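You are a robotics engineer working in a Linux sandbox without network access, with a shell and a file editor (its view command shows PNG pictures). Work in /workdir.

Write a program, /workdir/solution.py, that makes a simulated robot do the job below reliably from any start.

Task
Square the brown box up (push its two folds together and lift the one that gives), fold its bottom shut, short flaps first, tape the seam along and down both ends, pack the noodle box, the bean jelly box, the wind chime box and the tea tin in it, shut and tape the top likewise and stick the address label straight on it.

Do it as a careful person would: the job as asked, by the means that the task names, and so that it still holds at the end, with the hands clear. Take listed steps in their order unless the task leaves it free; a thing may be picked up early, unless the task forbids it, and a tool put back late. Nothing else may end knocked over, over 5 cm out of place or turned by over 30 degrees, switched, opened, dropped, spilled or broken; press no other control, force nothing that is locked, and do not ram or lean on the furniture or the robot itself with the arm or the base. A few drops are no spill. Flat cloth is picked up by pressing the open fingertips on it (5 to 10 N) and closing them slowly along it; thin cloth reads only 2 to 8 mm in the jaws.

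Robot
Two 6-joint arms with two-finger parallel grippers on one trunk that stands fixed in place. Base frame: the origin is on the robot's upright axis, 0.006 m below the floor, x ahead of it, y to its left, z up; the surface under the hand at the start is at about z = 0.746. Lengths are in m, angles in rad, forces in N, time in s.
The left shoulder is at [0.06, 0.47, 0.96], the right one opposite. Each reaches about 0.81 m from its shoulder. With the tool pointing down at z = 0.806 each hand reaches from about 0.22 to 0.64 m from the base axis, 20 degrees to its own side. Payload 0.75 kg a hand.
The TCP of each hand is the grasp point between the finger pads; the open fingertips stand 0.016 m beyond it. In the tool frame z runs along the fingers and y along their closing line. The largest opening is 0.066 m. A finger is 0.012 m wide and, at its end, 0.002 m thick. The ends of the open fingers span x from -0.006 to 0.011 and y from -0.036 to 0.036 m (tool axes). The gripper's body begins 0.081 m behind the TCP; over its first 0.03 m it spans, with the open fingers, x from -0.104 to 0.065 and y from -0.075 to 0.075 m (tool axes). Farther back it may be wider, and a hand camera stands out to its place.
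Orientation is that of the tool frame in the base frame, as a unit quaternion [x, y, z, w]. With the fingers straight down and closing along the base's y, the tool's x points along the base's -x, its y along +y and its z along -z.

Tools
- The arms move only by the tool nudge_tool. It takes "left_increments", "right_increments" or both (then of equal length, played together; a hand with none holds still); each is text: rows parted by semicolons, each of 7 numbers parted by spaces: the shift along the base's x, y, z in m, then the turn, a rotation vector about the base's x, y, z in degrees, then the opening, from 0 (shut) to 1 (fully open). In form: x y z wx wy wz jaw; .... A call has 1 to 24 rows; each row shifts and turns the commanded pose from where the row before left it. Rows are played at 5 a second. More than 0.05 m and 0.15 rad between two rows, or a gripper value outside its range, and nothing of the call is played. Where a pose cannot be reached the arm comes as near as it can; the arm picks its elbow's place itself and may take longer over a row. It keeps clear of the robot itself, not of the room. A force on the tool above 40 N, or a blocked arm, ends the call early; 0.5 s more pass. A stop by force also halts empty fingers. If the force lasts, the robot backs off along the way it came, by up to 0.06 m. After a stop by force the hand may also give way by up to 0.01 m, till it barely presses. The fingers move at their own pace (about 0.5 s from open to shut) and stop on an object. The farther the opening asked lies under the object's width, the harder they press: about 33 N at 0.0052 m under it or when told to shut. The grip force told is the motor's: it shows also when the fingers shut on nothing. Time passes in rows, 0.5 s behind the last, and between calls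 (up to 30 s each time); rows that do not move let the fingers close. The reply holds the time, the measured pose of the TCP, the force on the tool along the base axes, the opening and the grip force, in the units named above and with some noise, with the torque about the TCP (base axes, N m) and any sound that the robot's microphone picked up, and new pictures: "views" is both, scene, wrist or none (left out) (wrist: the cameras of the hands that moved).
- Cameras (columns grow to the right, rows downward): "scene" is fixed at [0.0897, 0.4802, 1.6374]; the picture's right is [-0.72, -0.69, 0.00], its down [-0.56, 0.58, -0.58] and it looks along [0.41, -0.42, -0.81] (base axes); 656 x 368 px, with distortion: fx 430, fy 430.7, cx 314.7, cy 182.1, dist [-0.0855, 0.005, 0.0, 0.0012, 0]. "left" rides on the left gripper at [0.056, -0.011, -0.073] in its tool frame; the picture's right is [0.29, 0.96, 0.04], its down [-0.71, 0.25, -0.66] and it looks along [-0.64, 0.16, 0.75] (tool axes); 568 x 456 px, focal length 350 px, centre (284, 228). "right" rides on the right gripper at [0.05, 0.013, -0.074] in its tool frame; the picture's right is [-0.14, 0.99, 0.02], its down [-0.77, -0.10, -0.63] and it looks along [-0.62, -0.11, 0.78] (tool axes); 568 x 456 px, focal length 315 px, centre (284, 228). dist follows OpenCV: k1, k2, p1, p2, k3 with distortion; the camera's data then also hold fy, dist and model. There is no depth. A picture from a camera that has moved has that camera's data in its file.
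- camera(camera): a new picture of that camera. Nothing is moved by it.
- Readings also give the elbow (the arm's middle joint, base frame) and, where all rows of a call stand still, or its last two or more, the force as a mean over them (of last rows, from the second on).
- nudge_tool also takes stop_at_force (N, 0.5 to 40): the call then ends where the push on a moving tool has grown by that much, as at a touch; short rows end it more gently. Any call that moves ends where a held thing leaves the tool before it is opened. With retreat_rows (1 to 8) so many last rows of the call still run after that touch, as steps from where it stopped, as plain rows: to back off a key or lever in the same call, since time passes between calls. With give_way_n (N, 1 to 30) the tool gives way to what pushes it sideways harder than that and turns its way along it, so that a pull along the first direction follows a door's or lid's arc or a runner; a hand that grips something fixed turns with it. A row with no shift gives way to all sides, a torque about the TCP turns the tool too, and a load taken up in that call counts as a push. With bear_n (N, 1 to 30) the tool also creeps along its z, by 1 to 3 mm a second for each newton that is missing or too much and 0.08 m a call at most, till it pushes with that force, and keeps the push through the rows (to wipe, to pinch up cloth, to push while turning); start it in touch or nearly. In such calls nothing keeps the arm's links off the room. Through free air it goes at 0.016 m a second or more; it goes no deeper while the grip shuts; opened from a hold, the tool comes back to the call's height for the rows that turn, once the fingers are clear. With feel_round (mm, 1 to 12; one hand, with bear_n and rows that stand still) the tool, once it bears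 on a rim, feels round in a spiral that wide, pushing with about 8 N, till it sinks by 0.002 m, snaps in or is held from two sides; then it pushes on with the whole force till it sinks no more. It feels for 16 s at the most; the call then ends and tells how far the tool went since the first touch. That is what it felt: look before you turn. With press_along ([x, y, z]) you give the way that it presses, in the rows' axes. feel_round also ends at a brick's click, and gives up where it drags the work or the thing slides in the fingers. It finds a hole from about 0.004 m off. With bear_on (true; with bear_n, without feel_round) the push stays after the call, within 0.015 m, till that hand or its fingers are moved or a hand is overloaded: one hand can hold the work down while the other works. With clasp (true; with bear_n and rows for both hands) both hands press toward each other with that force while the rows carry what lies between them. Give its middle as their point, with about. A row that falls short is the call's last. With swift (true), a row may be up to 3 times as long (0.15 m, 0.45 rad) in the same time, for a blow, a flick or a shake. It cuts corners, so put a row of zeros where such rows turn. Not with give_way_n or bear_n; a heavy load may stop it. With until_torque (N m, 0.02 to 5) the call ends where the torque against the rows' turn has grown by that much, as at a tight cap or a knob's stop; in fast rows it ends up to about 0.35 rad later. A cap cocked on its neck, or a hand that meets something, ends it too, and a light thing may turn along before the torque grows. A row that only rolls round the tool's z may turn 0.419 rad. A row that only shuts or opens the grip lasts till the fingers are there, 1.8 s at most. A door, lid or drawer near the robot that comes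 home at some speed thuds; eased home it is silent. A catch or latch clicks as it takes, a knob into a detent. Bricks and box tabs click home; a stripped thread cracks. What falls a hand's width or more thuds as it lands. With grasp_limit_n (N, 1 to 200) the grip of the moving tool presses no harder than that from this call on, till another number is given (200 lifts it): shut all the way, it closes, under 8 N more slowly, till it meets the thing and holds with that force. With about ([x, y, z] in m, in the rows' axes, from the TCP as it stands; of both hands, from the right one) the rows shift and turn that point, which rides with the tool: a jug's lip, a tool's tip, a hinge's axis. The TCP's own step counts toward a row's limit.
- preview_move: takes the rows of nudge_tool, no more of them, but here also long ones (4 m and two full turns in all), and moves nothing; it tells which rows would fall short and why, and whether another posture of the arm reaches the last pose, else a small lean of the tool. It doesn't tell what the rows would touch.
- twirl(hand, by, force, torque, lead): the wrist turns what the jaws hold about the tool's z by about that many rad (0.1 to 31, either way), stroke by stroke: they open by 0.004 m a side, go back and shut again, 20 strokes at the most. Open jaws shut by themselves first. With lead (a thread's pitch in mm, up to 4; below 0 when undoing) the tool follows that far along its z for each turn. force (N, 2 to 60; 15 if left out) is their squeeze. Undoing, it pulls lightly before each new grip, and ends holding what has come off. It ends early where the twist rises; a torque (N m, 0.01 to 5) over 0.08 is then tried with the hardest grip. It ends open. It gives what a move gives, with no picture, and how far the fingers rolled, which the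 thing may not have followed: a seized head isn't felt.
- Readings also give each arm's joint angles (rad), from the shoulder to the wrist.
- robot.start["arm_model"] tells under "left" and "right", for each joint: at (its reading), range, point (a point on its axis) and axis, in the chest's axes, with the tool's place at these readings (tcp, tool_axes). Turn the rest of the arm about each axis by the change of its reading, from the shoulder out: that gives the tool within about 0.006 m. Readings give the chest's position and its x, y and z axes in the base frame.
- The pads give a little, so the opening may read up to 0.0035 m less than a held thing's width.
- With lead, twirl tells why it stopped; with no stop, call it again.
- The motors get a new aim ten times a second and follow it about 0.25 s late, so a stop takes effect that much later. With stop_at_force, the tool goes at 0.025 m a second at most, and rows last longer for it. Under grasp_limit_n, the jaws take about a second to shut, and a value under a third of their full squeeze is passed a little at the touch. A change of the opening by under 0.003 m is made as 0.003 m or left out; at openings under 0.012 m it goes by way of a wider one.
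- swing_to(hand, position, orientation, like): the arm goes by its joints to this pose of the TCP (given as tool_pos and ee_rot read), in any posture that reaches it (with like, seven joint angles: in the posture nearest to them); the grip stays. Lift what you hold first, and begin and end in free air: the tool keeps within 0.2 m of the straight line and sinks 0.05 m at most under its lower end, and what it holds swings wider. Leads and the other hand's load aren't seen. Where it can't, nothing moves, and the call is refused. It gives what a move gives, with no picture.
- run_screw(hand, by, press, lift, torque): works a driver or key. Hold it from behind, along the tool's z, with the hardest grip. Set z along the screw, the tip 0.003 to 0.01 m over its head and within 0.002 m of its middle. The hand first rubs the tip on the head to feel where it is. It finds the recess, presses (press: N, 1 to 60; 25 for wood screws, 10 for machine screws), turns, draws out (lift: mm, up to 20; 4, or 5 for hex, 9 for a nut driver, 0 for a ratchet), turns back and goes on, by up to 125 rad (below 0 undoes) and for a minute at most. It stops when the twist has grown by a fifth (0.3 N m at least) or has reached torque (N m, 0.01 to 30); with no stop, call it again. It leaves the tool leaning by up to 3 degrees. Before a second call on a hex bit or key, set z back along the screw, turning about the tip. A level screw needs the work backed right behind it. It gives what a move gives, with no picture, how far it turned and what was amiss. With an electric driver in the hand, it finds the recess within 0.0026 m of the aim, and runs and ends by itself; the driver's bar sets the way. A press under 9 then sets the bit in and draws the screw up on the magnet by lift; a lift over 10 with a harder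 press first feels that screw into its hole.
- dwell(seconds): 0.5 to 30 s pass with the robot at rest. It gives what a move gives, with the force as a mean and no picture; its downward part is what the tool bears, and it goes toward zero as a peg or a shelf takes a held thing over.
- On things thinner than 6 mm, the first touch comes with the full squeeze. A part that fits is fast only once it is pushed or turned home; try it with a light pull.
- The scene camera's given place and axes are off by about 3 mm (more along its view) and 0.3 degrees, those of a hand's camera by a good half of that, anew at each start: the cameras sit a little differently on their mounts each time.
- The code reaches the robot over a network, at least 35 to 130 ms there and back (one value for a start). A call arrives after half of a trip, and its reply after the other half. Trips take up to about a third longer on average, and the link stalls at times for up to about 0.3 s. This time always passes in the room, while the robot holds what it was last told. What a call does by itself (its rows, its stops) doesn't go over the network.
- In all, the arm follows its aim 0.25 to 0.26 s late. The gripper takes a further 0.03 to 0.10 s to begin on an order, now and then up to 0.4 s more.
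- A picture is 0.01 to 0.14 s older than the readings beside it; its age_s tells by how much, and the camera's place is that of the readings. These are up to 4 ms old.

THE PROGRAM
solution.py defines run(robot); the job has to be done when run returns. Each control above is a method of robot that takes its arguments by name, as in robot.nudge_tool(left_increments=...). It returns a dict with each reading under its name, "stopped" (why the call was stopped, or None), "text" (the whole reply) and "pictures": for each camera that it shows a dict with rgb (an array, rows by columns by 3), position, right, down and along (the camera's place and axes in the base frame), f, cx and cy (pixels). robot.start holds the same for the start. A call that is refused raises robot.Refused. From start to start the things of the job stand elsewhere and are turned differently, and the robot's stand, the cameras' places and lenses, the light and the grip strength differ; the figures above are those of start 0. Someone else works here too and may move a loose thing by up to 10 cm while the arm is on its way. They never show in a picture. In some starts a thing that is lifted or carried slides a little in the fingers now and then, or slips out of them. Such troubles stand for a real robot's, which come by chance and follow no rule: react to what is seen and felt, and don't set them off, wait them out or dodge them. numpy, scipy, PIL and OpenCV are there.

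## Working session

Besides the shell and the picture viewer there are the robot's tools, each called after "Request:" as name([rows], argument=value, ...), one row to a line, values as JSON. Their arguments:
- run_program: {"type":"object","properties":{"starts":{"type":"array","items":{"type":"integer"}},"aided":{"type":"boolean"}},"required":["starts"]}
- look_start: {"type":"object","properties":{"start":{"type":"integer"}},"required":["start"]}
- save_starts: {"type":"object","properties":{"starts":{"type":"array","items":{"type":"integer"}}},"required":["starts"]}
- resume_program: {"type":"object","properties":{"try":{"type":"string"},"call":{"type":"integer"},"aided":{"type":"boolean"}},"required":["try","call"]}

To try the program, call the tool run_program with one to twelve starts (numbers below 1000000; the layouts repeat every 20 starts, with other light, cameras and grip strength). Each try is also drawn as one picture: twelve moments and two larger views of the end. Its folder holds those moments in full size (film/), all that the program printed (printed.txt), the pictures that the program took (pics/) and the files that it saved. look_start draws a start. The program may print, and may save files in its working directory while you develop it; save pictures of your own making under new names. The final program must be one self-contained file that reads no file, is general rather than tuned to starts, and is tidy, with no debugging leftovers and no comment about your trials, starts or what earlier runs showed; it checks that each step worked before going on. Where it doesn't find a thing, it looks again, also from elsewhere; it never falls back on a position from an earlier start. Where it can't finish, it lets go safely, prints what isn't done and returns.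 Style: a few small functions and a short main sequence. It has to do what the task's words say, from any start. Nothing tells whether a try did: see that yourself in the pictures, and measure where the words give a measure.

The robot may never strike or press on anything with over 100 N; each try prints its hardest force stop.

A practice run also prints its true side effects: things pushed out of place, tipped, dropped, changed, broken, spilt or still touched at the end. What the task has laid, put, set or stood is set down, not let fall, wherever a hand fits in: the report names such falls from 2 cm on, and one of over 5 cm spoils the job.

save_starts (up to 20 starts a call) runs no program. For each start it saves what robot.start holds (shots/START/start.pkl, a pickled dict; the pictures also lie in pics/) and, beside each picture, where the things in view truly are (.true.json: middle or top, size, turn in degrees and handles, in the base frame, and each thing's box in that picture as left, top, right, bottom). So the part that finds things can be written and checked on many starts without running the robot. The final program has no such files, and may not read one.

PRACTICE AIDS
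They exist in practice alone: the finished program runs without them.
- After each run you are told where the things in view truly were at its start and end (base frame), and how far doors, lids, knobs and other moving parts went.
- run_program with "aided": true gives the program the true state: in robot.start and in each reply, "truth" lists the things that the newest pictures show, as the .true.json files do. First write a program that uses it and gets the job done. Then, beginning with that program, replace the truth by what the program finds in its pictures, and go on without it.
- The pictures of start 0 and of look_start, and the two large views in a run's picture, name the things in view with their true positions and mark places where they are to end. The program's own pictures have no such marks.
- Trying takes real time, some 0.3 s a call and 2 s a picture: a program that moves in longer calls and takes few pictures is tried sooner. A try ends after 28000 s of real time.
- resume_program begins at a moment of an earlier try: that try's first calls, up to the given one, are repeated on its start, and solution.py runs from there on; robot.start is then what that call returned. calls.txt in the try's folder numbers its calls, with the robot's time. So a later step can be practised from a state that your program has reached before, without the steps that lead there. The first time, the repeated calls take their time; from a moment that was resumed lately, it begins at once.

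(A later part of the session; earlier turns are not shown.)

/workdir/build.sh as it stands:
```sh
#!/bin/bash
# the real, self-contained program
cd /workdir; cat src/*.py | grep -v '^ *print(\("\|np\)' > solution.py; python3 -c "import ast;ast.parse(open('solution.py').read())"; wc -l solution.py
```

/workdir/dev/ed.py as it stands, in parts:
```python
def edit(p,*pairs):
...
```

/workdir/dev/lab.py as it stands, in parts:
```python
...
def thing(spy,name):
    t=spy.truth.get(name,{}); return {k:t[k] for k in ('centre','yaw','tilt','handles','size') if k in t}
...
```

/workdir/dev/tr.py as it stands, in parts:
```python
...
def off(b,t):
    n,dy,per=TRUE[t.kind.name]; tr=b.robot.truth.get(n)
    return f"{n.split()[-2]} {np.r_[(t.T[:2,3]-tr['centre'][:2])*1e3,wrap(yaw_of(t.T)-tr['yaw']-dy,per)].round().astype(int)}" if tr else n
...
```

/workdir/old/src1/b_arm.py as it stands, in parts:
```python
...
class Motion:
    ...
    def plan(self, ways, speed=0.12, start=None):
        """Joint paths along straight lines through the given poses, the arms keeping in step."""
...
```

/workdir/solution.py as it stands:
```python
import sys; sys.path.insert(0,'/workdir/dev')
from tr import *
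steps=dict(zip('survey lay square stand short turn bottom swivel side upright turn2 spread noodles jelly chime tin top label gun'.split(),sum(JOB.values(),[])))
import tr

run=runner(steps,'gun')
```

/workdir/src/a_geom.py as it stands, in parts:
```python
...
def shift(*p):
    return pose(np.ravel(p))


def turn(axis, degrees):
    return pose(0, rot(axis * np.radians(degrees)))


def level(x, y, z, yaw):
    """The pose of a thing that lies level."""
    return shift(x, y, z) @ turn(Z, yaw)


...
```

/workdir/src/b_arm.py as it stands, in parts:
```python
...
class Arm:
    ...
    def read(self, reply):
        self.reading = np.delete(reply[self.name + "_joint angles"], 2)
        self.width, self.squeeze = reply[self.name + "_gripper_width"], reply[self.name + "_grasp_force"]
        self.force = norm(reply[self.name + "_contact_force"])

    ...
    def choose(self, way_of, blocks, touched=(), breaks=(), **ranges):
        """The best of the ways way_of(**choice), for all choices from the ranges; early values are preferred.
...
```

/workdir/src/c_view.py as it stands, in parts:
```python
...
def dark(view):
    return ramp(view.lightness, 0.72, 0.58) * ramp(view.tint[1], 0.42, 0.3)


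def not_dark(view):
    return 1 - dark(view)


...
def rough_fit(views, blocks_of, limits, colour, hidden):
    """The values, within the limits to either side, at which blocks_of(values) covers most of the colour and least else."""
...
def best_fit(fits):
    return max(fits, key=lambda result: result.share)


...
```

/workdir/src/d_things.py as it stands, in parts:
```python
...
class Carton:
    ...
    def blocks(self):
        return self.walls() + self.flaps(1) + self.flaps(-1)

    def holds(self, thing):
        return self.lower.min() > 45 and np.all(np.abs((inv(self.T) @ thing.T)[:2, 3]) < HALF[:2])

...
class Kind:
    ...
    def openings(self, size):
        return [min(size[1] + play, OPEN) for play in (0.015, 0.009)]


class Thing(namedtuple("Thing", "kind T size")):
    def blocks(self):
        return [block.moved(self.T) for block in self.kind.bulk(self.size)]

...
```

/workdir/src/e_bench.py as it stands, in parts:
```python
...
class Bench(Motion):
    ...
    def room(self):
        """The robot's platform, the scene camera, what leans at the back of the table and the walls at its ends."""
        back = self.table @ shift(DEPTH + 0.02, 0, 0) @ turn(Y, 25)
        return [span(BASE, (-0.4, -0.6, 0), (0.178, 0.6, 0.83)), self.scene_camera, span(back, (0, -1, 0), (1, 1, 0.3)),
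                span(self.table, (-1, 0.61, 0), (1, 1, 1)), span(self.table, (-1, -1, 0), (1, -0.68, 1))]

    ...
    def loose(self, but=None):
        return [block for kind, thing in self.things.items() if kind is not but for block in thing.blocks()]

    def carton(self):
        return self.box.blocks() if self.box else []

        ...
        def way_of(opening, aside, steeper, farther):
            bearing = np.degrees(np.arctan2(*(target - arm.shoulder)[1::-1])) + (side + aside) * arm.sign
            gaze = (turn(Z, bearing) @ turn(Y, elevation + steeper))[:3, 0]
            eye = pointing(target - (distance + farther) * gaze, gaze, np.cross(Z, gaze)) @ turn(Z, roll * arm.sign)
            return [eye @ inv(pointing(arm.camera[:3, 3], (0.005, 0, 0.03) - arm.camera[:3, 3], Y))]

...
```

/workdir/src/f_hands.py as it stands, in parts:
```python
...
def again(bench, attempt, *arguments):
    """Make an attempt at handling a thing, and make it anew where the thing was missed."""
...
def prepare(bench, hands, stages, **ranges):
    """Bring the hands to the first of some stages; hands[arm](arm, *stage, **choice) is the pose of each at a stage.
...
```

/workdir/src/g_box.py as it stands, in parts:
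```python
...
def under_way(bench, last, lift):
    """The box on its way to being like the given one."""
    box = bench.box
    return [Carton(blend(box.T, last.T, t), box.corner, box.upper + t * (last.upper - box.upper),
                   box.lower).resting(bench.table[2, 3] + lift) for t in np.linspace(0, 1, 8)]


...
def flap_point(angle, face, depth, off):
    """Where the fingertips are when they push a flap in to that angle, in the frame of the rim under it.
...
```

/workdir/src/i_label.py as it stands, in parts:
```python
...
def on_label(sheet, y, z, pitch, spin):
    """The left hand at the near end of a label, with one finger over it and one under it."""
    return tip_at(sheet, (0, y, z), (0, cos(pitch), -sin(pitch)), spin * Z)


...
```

```bash
cd /workdir && cat src/g_box.py
```

```text
# ---------------------------------------------------------------- squaring, turning and folding the box

ASTRIDE = 0.046  # the opening of a hand that holds both long flaps down
KEPT = 0.55  # the share of a bend that a crease keeps


def left_fold(bench):
    """The frame on the table under the left fold of the lying box, with x toward the right fold."""
    x, y, _ = apply(bench.box.wall(3), (0, -HALF[0], 0))
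    return level(x, y, bench.table[2, 3], yaw_of(bench.box.T))


def to_right_fold(corner):
    return 2 * vec(HALF[0] + HALF[1] * cos(corner), 0, HALF[1] * sin(corner))


def tube(ground, corner):
    """The box as it lies with its left fold on that frame."""
    x, y, _ = apply(ground, to_right_fold(corner) / 2)
    return lying_carton(x, y, ground[2, 3], yaw_of(ground), corner)


def find_tube(bench, ground, corner):
    bench.box = tube(ground, corner)
    return bench.find_box(corner=15).corner


def squaring_place(bench):
    """Make room for bending the box square, and tell where its left fold is to lie for that."""
    places = [level(bench.work_spot[0], y, bench.table[2, 3], ACROSS) for y in np.linspace(0.1, 0, 11)]
    place = max(places, key=lambda T: clearance(span(T, (-0.16, -0.06, 0), (0.36, 0.06, 0.03)).skin, bench.loose(TIN), 0.01))
    make_room(bench, skins(tube(place, 28).blocks()))
    return place


def is_awkward(bench):
    """Whether the flat box lies with a fold too far off, or too near to the label feeder."""
    ground = left_fold(bench)
    folds = ground[:3, 3], apply(ground, to_right_fold(2))
    return (max(norm((fold - arm.shoulder)[:2]) for fold, arm in zip(folds, bench.arms)) > 0.595
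            or clearance(span(ground, (-0.11, -0.05, 0.04), (0, 0.05, 0.08)).skin, bench.things[LABEL].blocks()) < -0.012)


def draw_to(bench, place):
    """Draw the flat box along the table by its near flaps."""
    def on_card(arm, box, force, up, opening, bearing):
        x, y, _ = apply(box.T, (arm.sign * 0.165, 0, 0.105))
        T = grasp(level(x, y, place[2, 3] + 2 * CARD, yaw_of(box.T) - ACROSS + arm.sign * bearing), 5)
        return arm.pressing(T, -force * Z) if force else over(arm, T, up)

    way = under_way(bench, tube(place, 2), 0)
    make_room(bench, np.vstack([skins(box.blocks()) for box in way[1::2]]))
    stages = [(way[0], 0, ABOVE), (way[0], 0, 0.02), *((box, 9, 0) for box in way), (way[-1], 0, 0.02), (way[-1], 0, ABOVE)]
    prepare(bench, dict.fromkeys(bench.arms, on_card), stages, opening=[0.03], bearing=(50, 25, 0))(stages, 0.05)
    find_tube(bench, place, 2)


def push_folds(bench, aim_up):
    """Push the right fold toward the left one, behind which the left hand stands, and lift it.

    The box gives only to a push right on the creases, so the hands first feel for the table. aim_up shifts the right hand's push.
    """
    def on_fold(arm, rise, force, out=0, up=0, *, opening, along, first_lean, back):
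        leans, ups = ((first_lean, first_lean, 14, 30, 15), (aim_up, 0.006, *[0.012] * 3)) if arm is bench.right else \
            ((18, 18, 25, 35, 45), (-0.002, -0.002, 0, 0.008, 0.011))
        lean, higher = (np.interp(rise, (0, 4, 17, 35, 80), values) for values in (leans, ups))
        across = to_right_fold(flat + rise)
        point = across * (arm is bench.right) + (arm.sign * (out - 0.001), along, felt[arm] + higher + up)
        tool = tip_at(slid(rise) @ shift(point) @ turn(X, 0 if opening else back), (0, 0, 0),
                      (-arm.sign * sin(lean), 0, -cos(lean)), -arm.sign * Y)
        return arm.pressing(tool @ shift(0.005, 0, 0), -force * arm.sign * slid(rise)[:3, :3] @ unit(across))

    def slid(rise):
        """The box is slid to its place as it opens."""
        return blend(ground, place, ramp(rise, 24, 80 - flat))

    def beside(up):
        return Each((0, 0, 0, up), (0, 0, 0.019, up - 0.008))

    def length():
        return apart(bench.left.at @ TIP, bench.right.at @ TIP)[0]

    place, felt = squaring_place(bench), dict.fromkeys(bench.arms, 0)
    ground, flat = left_fold(bench) @ shift(-0.009, 0, 0), max(bench.box.corner, 2)
    approach = [beside(ABOVE), beside(0.036)]
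    squeeze = [Each((0, 0), (0, 0, 0.019)), Each((0, 0), (0, 1)), (0, 6), (4, 9), *[(4, 22)] * 5, (17, 11)]
    lift = [(rise, max(11 - rise / 8, 3)) for rise in np.linspace(24, 80 - flat, 9)]
    leave = [(80 - flat, 0, out, up) for out, up in ((0.02, 0.005), (0.04, 0.04), (0.04, ABOVE))]
    advance = prepare(bench, dict.fromkeys(bench.arms, on_fold), approach + squeeze + lift + leave, opening=[0.04, 0],
                      along=(0, -0.015, 0.015), first_lean=(8, 0), back=(0, 15, 30, 45))
    advance(approach)
    felt.update({arm: feel_table(bench, arm) - ground[2, 3] for arm in bench.arms})
    advance(squeeze[:3], 0.03)
    first_length = length()
    advance(squeeze[3:], 0.03)
    print("gives", first_length - length())
    if not 0.0065 < first_length - length() < 0.025:
        advance([(17, 0, 0.02, 0.02), (17, 0, 0.02, ABOVE)], 0.04)
        return find_tube(bench, ground, flat)
    advance(lift, 0.05)
    bench.wait(8)
    advance(leave, 0.04)
    return find_tube(bench, slid(80), 40)


def overbend(bench):
    """Take the right fold between the fingertips and bring it well past square, since the card springs back."""
    def as_stop(arm, corner, out, force, away, opening, back):
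        lean = min(corner, 102)
        slope, up = (np.interp(lean, (50, 85, 102), values) for values in ((58, 46, 27), (0.008, 0.016, 0.042)))
        wall = ground @ shift(0, 0, CARD) @ turn(Y, -lean)
        point = pose(apply(wall, (up, 0, CARD + 0.001)), ground[:3, :3]) @ turn(X, back)
        tool = tip_at(point, (-away, 0, 0), (cos(slope), 0, -sin(slope)), -Z) @ shift(0, 0, -out)
        return arm.pressing(raised(tool, away), -wall[:3, 2] * 4 * force * ramp(corner, first, 85))

    def on_fold(arm, corner, out, force, away, opening, back):
        slope = np.interp(corner, (40, 90, 170), (52, 45, 85))
        upper_tip = to_right_fold(corner) + (-np.interp(corner, (45, 85), (0.04, inset)), 0, 2 * CARD)
        tool = tip_at(ground, upper_tip, (-cos(slope), 0, -sin(slope)), Z) @ shift(0, -width(corner, away) / 2, -out)
        push = -vec(np.interp(corner, (30, 80, 110, 125), (1, 6, 6, 2)), 0, np.interp(corner, (50, 85, 112, 128), (0, 6, 14, 9)))
        return arm.pressing(tool, ground[:3, :3] @ push * force)

    def width(corner, away):
        """Once the left hand is away, only the upper finger bears on the box."""
        return 0.06 if away > 0.1 else 2 * (inset * sin(max(corner, 90) / 2) + CARD * cos(max(corner, 90) / 2))

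    ground, first, inset = left_fold(bench), bench.box.corner, 0.026
    approach = [(first, 0.06, 0, 0.1), (first, 0.02, 0, 0), (first, 0, 0, 0)]
    bend = [(corner, 0, 1, 0) for corner in np.linspace(first, 102, 7)[1:]] + [(114, 0, 1, 0.1)]
    press = [(corner, 0, 1, 0.15) for corner in (114, 122, 128, 134)]
    unbend = [(corner, 0, 0.2, 0.15) for corner in np.linspace(134, 87, 5)] + [(90, 0.05, 0, 0.15)]
    advance = prepare(bench, {bench.left: as_stop, bench.right: on_fold}, approach + bend + press + unbend, opening=[0], back=(0, 12, 24))
    bench.grip([bench.right], width(first, 0) + 0.012)
    advance(approach, 0.05)
    for stage in bend:
        bench.right.opening = width(*stage[::3])
        with suppress(Missed):  # the fold may leave the fingertips
            advance([stage], 0.06)
    bench.grip([bench.right], width(*press[0][::3]))
    advance(press, 0.06)
    bench.wait(14)
    advance(unbend, 0.06)
    return find_tube(bench, ground, 85)


def square_up(bench):
    if bench.box.corner < 20 and is_awkward(bench):
        draw_to(bench, squaring_place(bench))
    if bench.box.corner < 20 and not any(push_folds(bench, aim_up) > 20 for aim_up in (-0.001, 0.001, -0.002, 0.002, 0, 0.003)):
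        raise Trouble("the box does not open")
    if bench.box.corner < 83 and not any(overbend(bench) > 83 for _ in range(3)):
        raise Trouble("the box does not come square")


def on_work_spot(bench, yaw):
    return bench.box.at(level(*bench.work_spot, 0, yaw)).resting(bench.table[2, 3])


def under_way(bench, last, lift):
    """The box on its way to being like the given one."""
    box = bench.box
    return [Carton(blend(box.T, last.T, t), box.corner, box.upper + t * (last.upper - box.upper),
                   box.lower).resting(bench.table[2, 3] + lift) for t in np.linspace(0, 1, 8)]


def roll_box(bench, last):
    """Lift the box by its ends and roll its near side up. The fingertips hold only while they stand square to the card."""
    def on_end(arm, carton, gap, up, opening, slant):
        point = arm.sign * (END + 0.001 + gap) * X + upward * (0, 0.035, 0.036 - 0.028 * sin(slant))
        back = upward * (0, sin(slant), cos(slant))
        tool = tip_at(carton.T, point, -arm.sign * X - 0.09 * back, np.cross(arm.sign * X, back))
        return raised(tool, up) if gap else arm.pressing(tool, -9 * arm.sign * carton.T[:3, 0])

    first = bench.box
    if first.T[2, :3] @ last.T[2, :3] > 0.9:
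        return
    upward = np.round(first.T[2, :3] + last.T[2, :3])
    stages = [(first, 0.03, 0.07), (first, 0.018, 0), *[(first, 0, 0)] * 3, *((box, 0, 0) for box in under_way(bench, last, 0.024)),
              (last, 0, 0), (last, 0, 0), (last, 0.012, 0), (last, 0.025, 0.09)]
    advance = prepare(bench, dict.fromkeys(bench.arms, on_end), stages, opening=[0.056], slant=(0, 25, 50, 75))
    bench.box = last
    advance(stages)
    bench.find_box(corner=3, flaps=3)


def check_pinch(arms):
    if min(arm.width for arm in arms) < 0.0007:
        raise Missed("a flap is not in the fingers")


def take_by_flaps(bench, flaps, last, lift, **ranges):
    """Pinch a flap with each hand named, and bring the box and these flaps to where they are in the given box."""
    def on_edge(arm, box, out, opening, lean, along, spin):
        point = (CARD / 2, along, FLAP - 0.022 + out)
        return tip_at(box.hinge(flaps[arm]), point, (0, -arm.sign * sin(lean), -cos(lean)), spin * X)

    first = bench.box
    rested = Carton(last.T, last.corner, first.upper + KEPT * (last.upper - first.upper), last.lower)
    carry = [(box, 0) for box in under_way(bench, last, lift) + [last]]
    advance = prepare(bench, dict.fromkeys(flaps, on_edge), [(first, 0.045)] + carry + [(rested, 0.045)], opening=[0.04],
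                      spin=(1, -1), **ranges)
    advance([(first, 0)], 0.04)
    bench.grip(flaps, 0)
    check_pinch(flaps)
    bench.box = rested
    advance(carry, 0.06)
    bench.wait(6)
    check_pinch(flaps)
    advance([(rested, 0)], 0.06)
    bench.grip(flaps, 0.03)
    advance([(rested, 0.045)], 0.05)
    bench.find_box(corner=2, flaps=6)


def slide_box(bench, last):
    """Move the shut box on the table, with the open fingers astride two opposite corners."""
    def on_corner(arm, box, gap, up, opening, lean, back):
        corner = box.T @ level(arm.sign * END, -arm.sign * SIDE, TOP - 0.026 + up, 45 + 90 * arm.sign)
        return tip_at(corner @ shift(0.027 - gap, 0, 0) @ turn(X, -arm.sign * back), (0, 0, 0), (sin(lean), 0, -cos(lean)), Y)

    first = bench.box
    stages = [(first, 0.02, 0.07), (first, 0.014, 0), *((box, 0, 0) for box in under_way(bench, last, 0)), (last, 0.014, 0), (last, 0.02, 0.07)]
    prepare(bench, dict.fromkeys(bench.arms, on_corner), stages, opening=[OPEN], lean=(25, 35), back=(0, 12, 24))(stages)
    bench.box = last
    bench.find_box()


def stand_up(bench):
    roll_box(bench, on_work_spot(bench, ACROSS))


def turn_aslant(bench):
    take_by_flaps(bench, {bench.left: 3}, on_work_spot(bench, ASLANT), 0, lean=(40, 45, 50, 35, 55), along=(-0.03, -0.05, 0))


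def turn_across(bench):
    slide_box(bench, on_work_spot(bench, ACROSS + 5))


def lay_on_side(bench):
    """Roll the box onto its side. From here on its open end counts as the upper one."""
    def room_for_left_hand(place):
        return clearance(span(place, (-0.28, -0.03, 0.05), (-0.19, 0.055, 0.1)).skin, bench.things[LABEL].blocks(), 0.006)

    x, y = bench.work_spot
    places = [level(max(x + 0.04, 0.47), y - 0.006 * k, bench.table[2, 3], ACROSS + 4 * k) for k in range(6)]
    roll_box(bench, bench.box.at(max(places, key=room_for_left_hand) @ turn(X, -90)).resting(bench.table[2, 3]))
    bench.box = Carton(bench.box.T @ turn(X, 180), 180 - bench.box.corner, lower=[90] * 4)


def set_upright(bench):
    """Roll the box onto its shut end by its short flaps, and bend these outward."""
    upright = on_work_spot(bench, ACROSS)
    upright.T[1, 3], upright.upper[SHORT] = bench.box.T[1, 3], -66
    take_by_flaps(bench, {bench.left: 2, bench.right: 0}, upright, 0.015, lean=(40, 35, 30, 25, 45, 50), along=[0])


def flap_point(angle, face, depth, off):
    """Where the fingertips are when they push a flap in to that angle, in the frame of the rim under it.

    They lie so deep behind the flap's edge: along the flap, or along their own face where that leans farther in.
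    """
    lean = max(angle, face)
    return (FLAP * vec(-sin(angle), 0, cos(angle)) - depth * vec(-sin(lean), 0, cos(lean))
            + (CARD + off) * vec(cos(lean), 0, sin(lean)))


def on_flap(arm, tool, wall, angle, force):
    """The aim for a hand that is to hold a flap at that angle against its spring."""
    return arm.pressing(tool, -force * wall[:3, :3] @ vec(cos(angle), 0, sin(angle)))


def by_the_edge(wall, arm, angle, off, opening):
    """The pose of a hand that presses a flap in, at first with the fingers' underside on its edge."""
    lean, depth = (np.interp(angle, (0, 30, 60, 85, 108, 135, 160), values)
                   for values in ((110, 102, 90, 72, 48, 26, 18), (-0.022, -0.02, -0.018, -0.012, 0.022, 0.033, 0.038)))
    tool = tip_at(wall, flap_point(angle, (166.5 - lean) * (depth < 0), depth, off + 0.004), (-sin(lean), 0, -cos(lean)), -Y)
    return on_flap(arm, tool, wall, max(angle, 56), 0 if off else 6)


def from_behind(wall, arm, angle, off, deeper=0.0, *, opening):
    """The pose of a hand that stands behind a flap, pushes it in with both fingers and meanwhile slides aside."""
    lean = np.interp(angle, (-40, 0, 53, 130, 160), (20, 38, 35, 25, 18))
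    point = flap_point(angle, 20 - lean, np.interp(angle, (90, 150), (0.024, 0.036)) + deeper, off + 0.002)
    tool = tip_at(wall, point + 0.055 * ramp(angle, 30, 66) * Y, (-sin(lean), 0, -cos(lean)), -Y)
    return on_flap(arm, tool, wall, angle, 0 if off else 4)


def from_beside(wall, arm, angle, off, deeper=0.0, *, opening, lean=33, more_lean=0, spin=1, roll=32, last_roll=0, narrower=0.0,
                along=(0.012, 0.012)):
    """The pose of a hand that leans along a flap, has it between the fingers and draws it in with the hinder one."""
    roll = np.interp(angle, (-40, 0, 55, 90), (last_roll, roll, roll, last_roll))
    lean += more_lean * ramp(angle, 70, 90)
    finger = wall @ shift(flap_point(angle, -roll, 0.023 + deeper, off + 0.002) + np.interp(angle, (40, 80), along) * Y) @ turn(Y, roll)
    tool = tip_at(finger, ((narrower - opening) / 2, 0, 0), (0, -sin(lean), -cos(lean)), spin * np.sign(lean) * X)
    return on_flap(arm, tool, wall, angle, 0 if off else 6)


def sweep(first, last, off=0.0):
    return [(angle, off) for angle in np.linspace(first, last, int(abs(last - first) / 12) + 2)]


def by_turns(last):
    """Stages for folding two upright flaps against each other.

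    Pushed at the same time, only the weaker one would fold, and the light box slide away. So at first each hand
    in turn waits near its crease, where its flap does not give.
    """
    folding = [(-8, 0.004, -0.005), (8, 0, -0.005), (26, 0, -0.005), (44, 0, -0.005), (16, 0.004, -0.005)]
    upright = [(0, 0.004, 0.018), *[(6, 0, 0.018)] * 3, (0, 0.004, 0.018)]
    leaning = [(16, 0.006, 0.036), *[(30, 0, 0.036)] * 3, (16, 0.006, 0.036)]
    return [*map(Each, upright + folding, folding + leaning), (16, 0.003)] + sweep(24, last)


def fold_short_flaps(bench):
    """Bend the short flaps of the empty box so far in that they stay level.

    They are pressed from above, which holds the box on the table. Pushed from the ends, it would shear.
    """
    for last in (148, 153, 158):
        hands = {arm: partial(by_the_edge, bench.box.rim(k)) for arm, k in zip(bench.arms, (2, 0))}
        first = max(bench.box.upper[SHORT].min() - 10, 0)
        advance = prepare(bench, hands, [(first, 0.03)] + sweep(first, last), opening=[OPEN])
        advance([(first, 0.004)] + sweep(first, last), 0.05)
        bench.wait(9)
        advance(sweep(last, 90, 0.001) + [(90, 0.06)])
        bench.box.upper[SHORT] = 90
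        if bench.find_box(corner=3, flaps=8).upper[SHORT].min() > 75:
            return
    raise Trouble("the short flaps do not stay down")


def on_long_flaps(bench):
    return {bench.left: partial(from_beside, bench.box.rim(1), more_lean=12),
            bench.right: partial(from_behind, bench.box.rim(3))}


def fold_long_flaps(bench):
    """Fold both long flaps together, and leave the left hand astride the seam."""
    hands = on_long_flaps(bench)
    advance = prepare(bench, hands, [(0, 0.012)] + by_turns(90), opening=[ASTRIDE])
    advance(by_turns(90))
    hold_seam(bench)


def hold_seam(bench):
    """Let the left hand, which has come to stand astride the seam, take over both long flaps."""
    hold_down(bench, on_long_flaps(bench)[bench.left](bench.left, 90, 1e-6, opening=ASTRIDE))
    bench.box.corner, bench.box.upper[:] = 91, 90
    bench.go(bench.right, raised(bench.right.aim @ shift(0, 0, -0.04), 0.02))
    bench.find_box(corner=2, flaps=3)


def hold_down(bench, T):
    """Bear on the shut flaps with the left hand, which should meet them at T."""
    arm = bench.left
    bench.go(arm, arm.pressing(T, -13 * Z), speed=0.04)
    arm.busy = True
    print("hold", (inv(bench.box.T) @ arm.at @ TIP - inv(bench.box.T) @ T @ TIP)[:3, 3])
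    if abs((arm.at @ TIP - T @ TIP)[2, 3]) > 0.009:
        raise Trouble("the flaps do not lie level")


def spread_flaps(bench):
    """Bend the long flaps outward, to make room for the hands."""
    hands = {arm: partial(from_beside, bench.box.rim(k) @ level(CARD, 0, 0, 180), along=(0, 0)) for arm, k in zip(bench.arms, LONG)}
    first = Each(*((min(-angle, 0), 0.012) for angle in bench.box.upper[LONG]))
    advance = prepare(bench, hands, [first] + by_turns(90), opening=[ASTRIDE], lean=(-25, -15, -35), roll=(0, -10, 10))
    advance(by_turns(90))
    bench.wait(8)
    advance(sweep(90, 35, 0.001))
    bench.box.upper[LONG] = -90 * KEPT
    if bench.find_box(flaps=8).upper.max() > -20:
        raise Trouble("the flaps do not stay open")


def places_in_box(bench, thing):
    """The flat boxes go one on the other at the near side, and the small things beside them.

    A thing comes down on one edge, a little tilted, which gives the hand more room or more reach.
    """
    def move(hold, half_turn):
        return (bench.box.T @ level(x, y, floor + thing.size[1] / 2 * sin(abs(tilt)), yaw) @ turn(X, -tilt)
                @ turn(Z, half_turn) @ shift(thing.kind.hold(thing.size)))

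    side, noodles, pile = bench.nearest_arm(thing.T).sign, bench.things[NOODLES], level(0.004, -0.025, 0, 0)
    if bench.box.holds(noodles):
        pile = inv(bench.box.T) @ noodles.T
    beside, on_pile = (pile[1, 3] + noodles.size[1] / 2 + HALF[1]) / 2, (*pile[:2, 3], wrap(yaw_of(pile), 180))
    x, y, yaw, tilt = {NOODLES: (*on_pile, 12), JELLY: (*on_pile, 8), CHIME: (side * 0.033, beside, 90, 3 - 3 * side),
                       TIN: (side * 0.052, beside, 90, 3 - 3 * side)}[thing.kind]
    floor = -HINGE[0] + noodles.size[2] * (thing.kind is JELLY)
    return [partial(move, half_turn=half_turn) for half_turn in (0, 180)]


def lay_out_goods(bench):
    """While the box is still flat, move the goods that could hardly be got at once it stands open."""
    flat = bench.box
    for kind in GOODS:
        bench.box = opened_box(bench)
        _, plan = way_to_move(bench, bench.things[kind], places_in_box(bench, bench.things[kind]))
        bench.box = flat
        if plan.cost > 1.3 or on_spot(bench, bench.things[kind]) > 0:
            again(bench, set_aside, kind)


def pack(bench, kind):
    for last in (False, True):
        thing = bench.find(kind)
        arm, plan = way_to_move(bench, thing, places_in_box(bench, thing))
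        if plan.cost < 1.6 or last:
            break
        set_aside(bench, kind)
    transfer(bench, kind, arm, plan)
    view = bench.look(arm, bench.things[kind].T[:3, 3], 0, 62, 0.33)
    bench.things[kind], share = bench.refine(bench.things[kind], [view], 0.001)
    if not bench.find_box(flaps=3).holds(bench.things[kind]) or share < 0.25:
        found, share = bench.locate(kind, bench.scan())
        if share > 0.5 and not bench.box.holds(found):
            bench.things[kind] = found
            raise Missed(f"the {kind.name} is not in the box")


def span_short_flaps(bench):
    """Fold the short flaps of the full box, and leave the left hand spanning the gap between them."""
    box, left, right = bench.box, bench.left, bench.right
    hands = {left: partial(from_beside, box.rim(2), lean=-20, spin=-1, last_roll=18, along=(-0.012, -0.045)),
             right: partial(from_beside, box.rim(0), lean=-30, roll=10, last_roll=5, narrower=OPEN - 0.04, along=(0.012, -0.008))}
    first = box.upper[SHORT].mean()
    advance = prepare(bench, hands, [(first, 0.02)] + sweep(first - 8, 99), opening=[OPEN])
    bench.grip([right], 0.04)
    advance(sweep(first - 8, 99))
    bench.wait(5)
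    spanning = shift(0.041 * box.T[:3, 0]) @ hands[left](left, 99, 1e-6, opening=OPEN)
    bench.go(left, left.pressing(spanning, -3 * Z), left.pressing(raised(spanning, -0.012), -9 * Z), speed=0.04)
    left.busy, box.upper[SHORT] = True, 90
    bench.go(right, raised(right.aim @ shift(0, 0, -0.05), 0.03), speed=0.06)


def shut_top(bench):
    """Fold the short flaps, then one long flap after the other; one hand always holds the box down."""
    box, left, right = bench.box, bench.left, bench.right
    if box.upper[LONG].max() < 10:
        span_short_flaps(bench)
    for arm, k in ((right, 3), (left, 1)):
        stages = sweep(box.upper[k] - 8, 90)
        prepare(bench, {arm: on_long_flaps(bench)[arm]}, [(box.upper[k], 0.015)] + stages, opening=[ASTRIDE])(stages)
        box.upper[k] = 90
        if arm is right:
            bench.go(right, right.pressing(right.aim, -9 * Z), speed=0.04)
        if arm is right and left.busy:
            bench.go(left, raised(left.aim, 0.04), raised(left.aim, 0.05) @ shift(0, 0, -0.05), speed=0.06)
    hold_seam(bench)
```

```bash
cd /workdir && cp -r src old/src_184 && cat dev/ed.py && python3 - <<'EOF'
import sys
sys.path.insert(0,'/workdir/dev')
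from ed import edit
edit('c', '''def not_dark(view):
    return 1 - dark(view)


''', '')
edit('b', '''        A way is a list of tool poses, with free travel at its breaks; one of the ranges is the opening. Only the ends of the fingers may come
        near the touched blocks. A cost over 1 tells that the way is too tight or too far off.
''', '''        A way is a list of tool poses, with free travel at its breaks; one of the ranges is the opening. Only the ends
        of the fingers may come near the touched blocks. A cost over 1 tells that the way is too tight or too far off.
''')
edit('d', '''    spins, pitches = (0, 180), (0, 10, -10, 20, -20, 15, 25, 30, -30, 38, 45, 52, 60)  # how the hand may be turned and leant on it
''', '''    spins = (0, 180)  # how the hand may be turned on it
    pitches = (0, 10, -10, 20, -20, 15, 25, 30, -30, 38, 45, 52, 60)  # and how it may lean
''')
edit('e', '''                results.append(fit_from(rough_fit(views, blocks_of, doubt * (8, 8, 5, 4, 8, 8, 8, 8, 1, 1, 1, 1), colour, hidden)))
''', '''                limits = doubt * (8, 8, 5, 4, 8, 8, 8, 8, 1, 1, 1, 1)
                results.append(fit_from(rough_fit(views, blocks_of, limits, colour, hidden)))
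''')
edit('f', '''    thing, (spin, pitch, roll, along) = bench.things[kind], (plan.choice.get(name, 0) for name in ("spin", "pitch", "roll", "along"))
''', '''    thing = bench.things[kind]
    spin, pitch, roll, along = (plan.choice.get(name, 0) for name in ("spin", "pitch", "roll", "along"))
''', '''        return arm.choose(way_of, bench.room() + beside, bench.carton() + bench.loose() + [bench.top()], [2] * (kind is not GUN),
                          opening=kind.openings(thing.size), spin=kind.spins, pitch=kind.pitches, roll=rolls, along=holds, move=moves)
''', '''        return arm.choose(way_of, bench.room() + beside, touched, [2] * (kind is not GUN), opening=kind.openings(thing.size),
                          spin=kind.spins, pitch=kind.pitches, roll=rolls, along=holds, move=moves)
''', '''    beside = [block for block in bench.loose(kind) if not bench.box.holds(block)]
''', '''    beside = [block for block in bench.loose(kind) if not bench.box.holds(block)]
    touched = bench.carton() + bench.loose() + [bench.top()]
''', '''    """The way down to the gun's handle and up again. Held flat, the gun would sag in the fingers, so its nose trails on the table."""
''', '''    """The way down to the gun's handle and up again. Held flat, the gun would sag, so its nose trails on the table."""
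''', '''            T = min((T @ level(step * x, step * y, 0, 600 * step * yaw) for x, y, yaw in (0 * Z, X, -X, Y, -Y, Z, -Z)), key=drawback)
''', '''            near = [T @ level(step * x, step * y, 0, 600 * step * yaw) for x, y, yaw in (0 * Z, X, -X, Y, -Y, Z, -Z)]
            T = min(near, key=drawback)
''')
edit('g', '''    advance = prepare(bench, {bench.left: as_stop, bench.right: on_fold}, approach + bend + press + unbend, opening=[0], back=(0, 12, 24))
''', '''    advance = prepare(bench, {bench.left: as_stop, bench.right: on_fold}, approach + bend + press + unbend, opening=[0],
                      back=(0, 12, 24))
''', '''    stages = [(first, 0.03, 0.07), (first, 0.018, 0), *[(first, 0, 0)] * 3, *((box, 0, 0) for box in under_way(bench, last, 0.024)),
              (last, 0, 0), (last, 0, 0), (last, 0.012, 0), (last, 0.025, 0.09)]
''', '''    clasped = [(box, 0, 0) for box in [first] * 3 + under_way(bench, last, 0.024) + [last] * 2]
    stages = [(first, 0.03, 0.07), (first, 0.018, 0), *clasped, (last, 0.012, 0), (last, 0.025, 0.09)]
''', '''    stages = [(first, 0.02, 0.07), (first, 0.014, 0), *((box, 0, 0) for box in under_way(bench, last, 0)), (last, 0.014, 0), (last, 0.02, 0.07)]
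''', '''    caged = [(box, 0, 0) for box in under_way(bench, last, 0)]
    stages = [(first, 0.02, 0.07), (first, 0.014, 0), *caged, (last, 0.014, 0), (last, 0.02, 0.07)]
''')
edit('h', '''    result = best_fit(fit(views, blocks_of, vec(0.003, 0, 0, 0, sag, 0), vec(0.008, 0.001, 0.002, 0.01, 0.1, 0.03), GUN.colour, hidden,
                          (40, 20, 10, 5, 3)) for sag in (0, -0.2, -0.45))
''', '''    doubt = vec(0.008, 0.001, 0.002, 0.01, 0.1, 0.03)
    result = best_fit(fit(views, blocks_of, vec(0.003, 0, 0, 0, sag, 0), doubt, GUN.colour, hidden, (40, 20, 10, 5, 3))
                      for sag in (0, -0.2, -0.45))
''')
edit('i', '''    def way_of(opening, pitch, spin):
        sheet = bench.things[LABEL].T @ SHEET.T
        return [on_label(sheet, y, z, pitch, spin) for y, z in ((-0.08, 0.075), (-0.075, 0.01), (-0.043, -0.002), (-0.06, 0.02), (-0.1, 0.11))]

    return bench.left.choose(way_of, bench.room() + bench.carton() + bench.loose(LABEL), opening=[0.033], pitch=(25, 32, 40), spin=(1, -1))
''', '''    def way_of(opening, pitch, spin):
        return [on_label(bench.things[LABEL].T @ SHEET.T, y, z, pitch, spin) for y, z in stages]

    stages = (-0.08, 0.075), (-0.075, 0.01), (-0.043, -0.002), (-0.06, 0.02), (-0.1, 0.11)
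    return bench.left.choose(way_of, bench.room() + bench.carton() + bench.loose(LABEL), opening=[0.033], pitch=(25, 32, 40),
                             spin=(1, -1))
''', '''        far_end = shift(SHEET.size * Y / 2)
        return [SHEET._replace(T=place @ level(*values[:2], 0.01 * sin(slope), values[2]) @ far_end @ turn(X, -values[3]) @ inv(far_end))]
''', '''        flat, far_end = place @ level(*values[:2], 0.01 * sin(slope), values[2]), shift(SHEET.size * Y / 2)
        return [SHEET._replace(T=flat @ far_end @ turn(X, -values[3]) @ inv(far_end))]
''')
EOF
awk 'length>130{print FILENAME": "FNR": "length}' src/*.py; ./build.sh; python3 -m pyflakes solution.py 2>&1 | head; grep -n "print(" solution.py; python3 -c "import solution"
```

```text
def edit(p,*pairs):
    import glob; p=p if '/' in p else glob.glob('/workdir/src/'+p+'*.py')[0]
    s=open(p).read()
    for a,b in zip(pairs[::2],pairs[1::2]):
        if isinstance(a,tuple): i=s.index(a[0]); j=s.index(a[1],i) if a[1] else len(s); s=s[:i]+b+s[j:]; continue
        assert s.count(a)==1,(s.count(a),a)
        s=s.replace(a,b)
    open(p,'w').write(s)
src/g_box.py: 296: 136
src/g_box.py: 368: 132
2347 solution.py
python3.13: No module named pyflakes
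2347:        print(f"Stopped, because {trouble}. Not done: {', '.join(to_do) or 'nothing'}.")
```

```bash
cd /workdir && python3 - <<'EOF'
import sys
sys.path.insert(0,'/workdir/dev')
from ed import edit
edit('g', '''    finger = wall @ shift(flap_point(angle, -roll, 0.023 + deeper, off + 0.002) + np.interp(angle, (40, 80), along) * Y) @ turn(Y, roll)
''', '''    point = flap_point(angle, -roll, 0.023 + deeper, off + 0.002) + np.interp(angle, (40, 80), along) * Y
    finger = wall @ shift(point) @ turn(Y, roll)
''', '''    hands = {arm: partial(from_beside, bench.box.rim(k) @ level(CARD, 0, 0, 180), along=(0, 0)) for arm, k in zip(bench.arms, LONG)}
''', '''    outer_rims = [bench.box.rim(k) @ level(CARD, 0, 0, 180) for k in LONG]
    hands = {arm: partial(from_beside, rim, along=(0, 0)) for arm, rim in zip(bench.arms, outer_rims)}
''')
EOF
./build.sh; python3 - <<'EOF'
import ast,re
src=open('/workdir/solution.py').read()
t=ast.parse(src)
names=set()
for n in ast.walk(t):
    if isinstance(n,(ast.FunctionDef,ast.ClassDef)): names.add(n.name)
for n in t.body:
    if isinstance(n,ast.Assign):
        for x in ast.walk(n):
            if isinstance(x,ast.Name) and isinstance(x.ctx,ast.Store): names.add(x.id)
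    if isinstance(n,(ast.Import,ast.ImportFrom)):
        for a in n.names: names.add(a.asname or a.name)
for n in sorted(names):
    if len(re.findall(r'\b'+n+r'\b',src))<2: print('unused',n)
EOF
cp -r src old/src_185
```

```text
2349 solution.py
unused run
```

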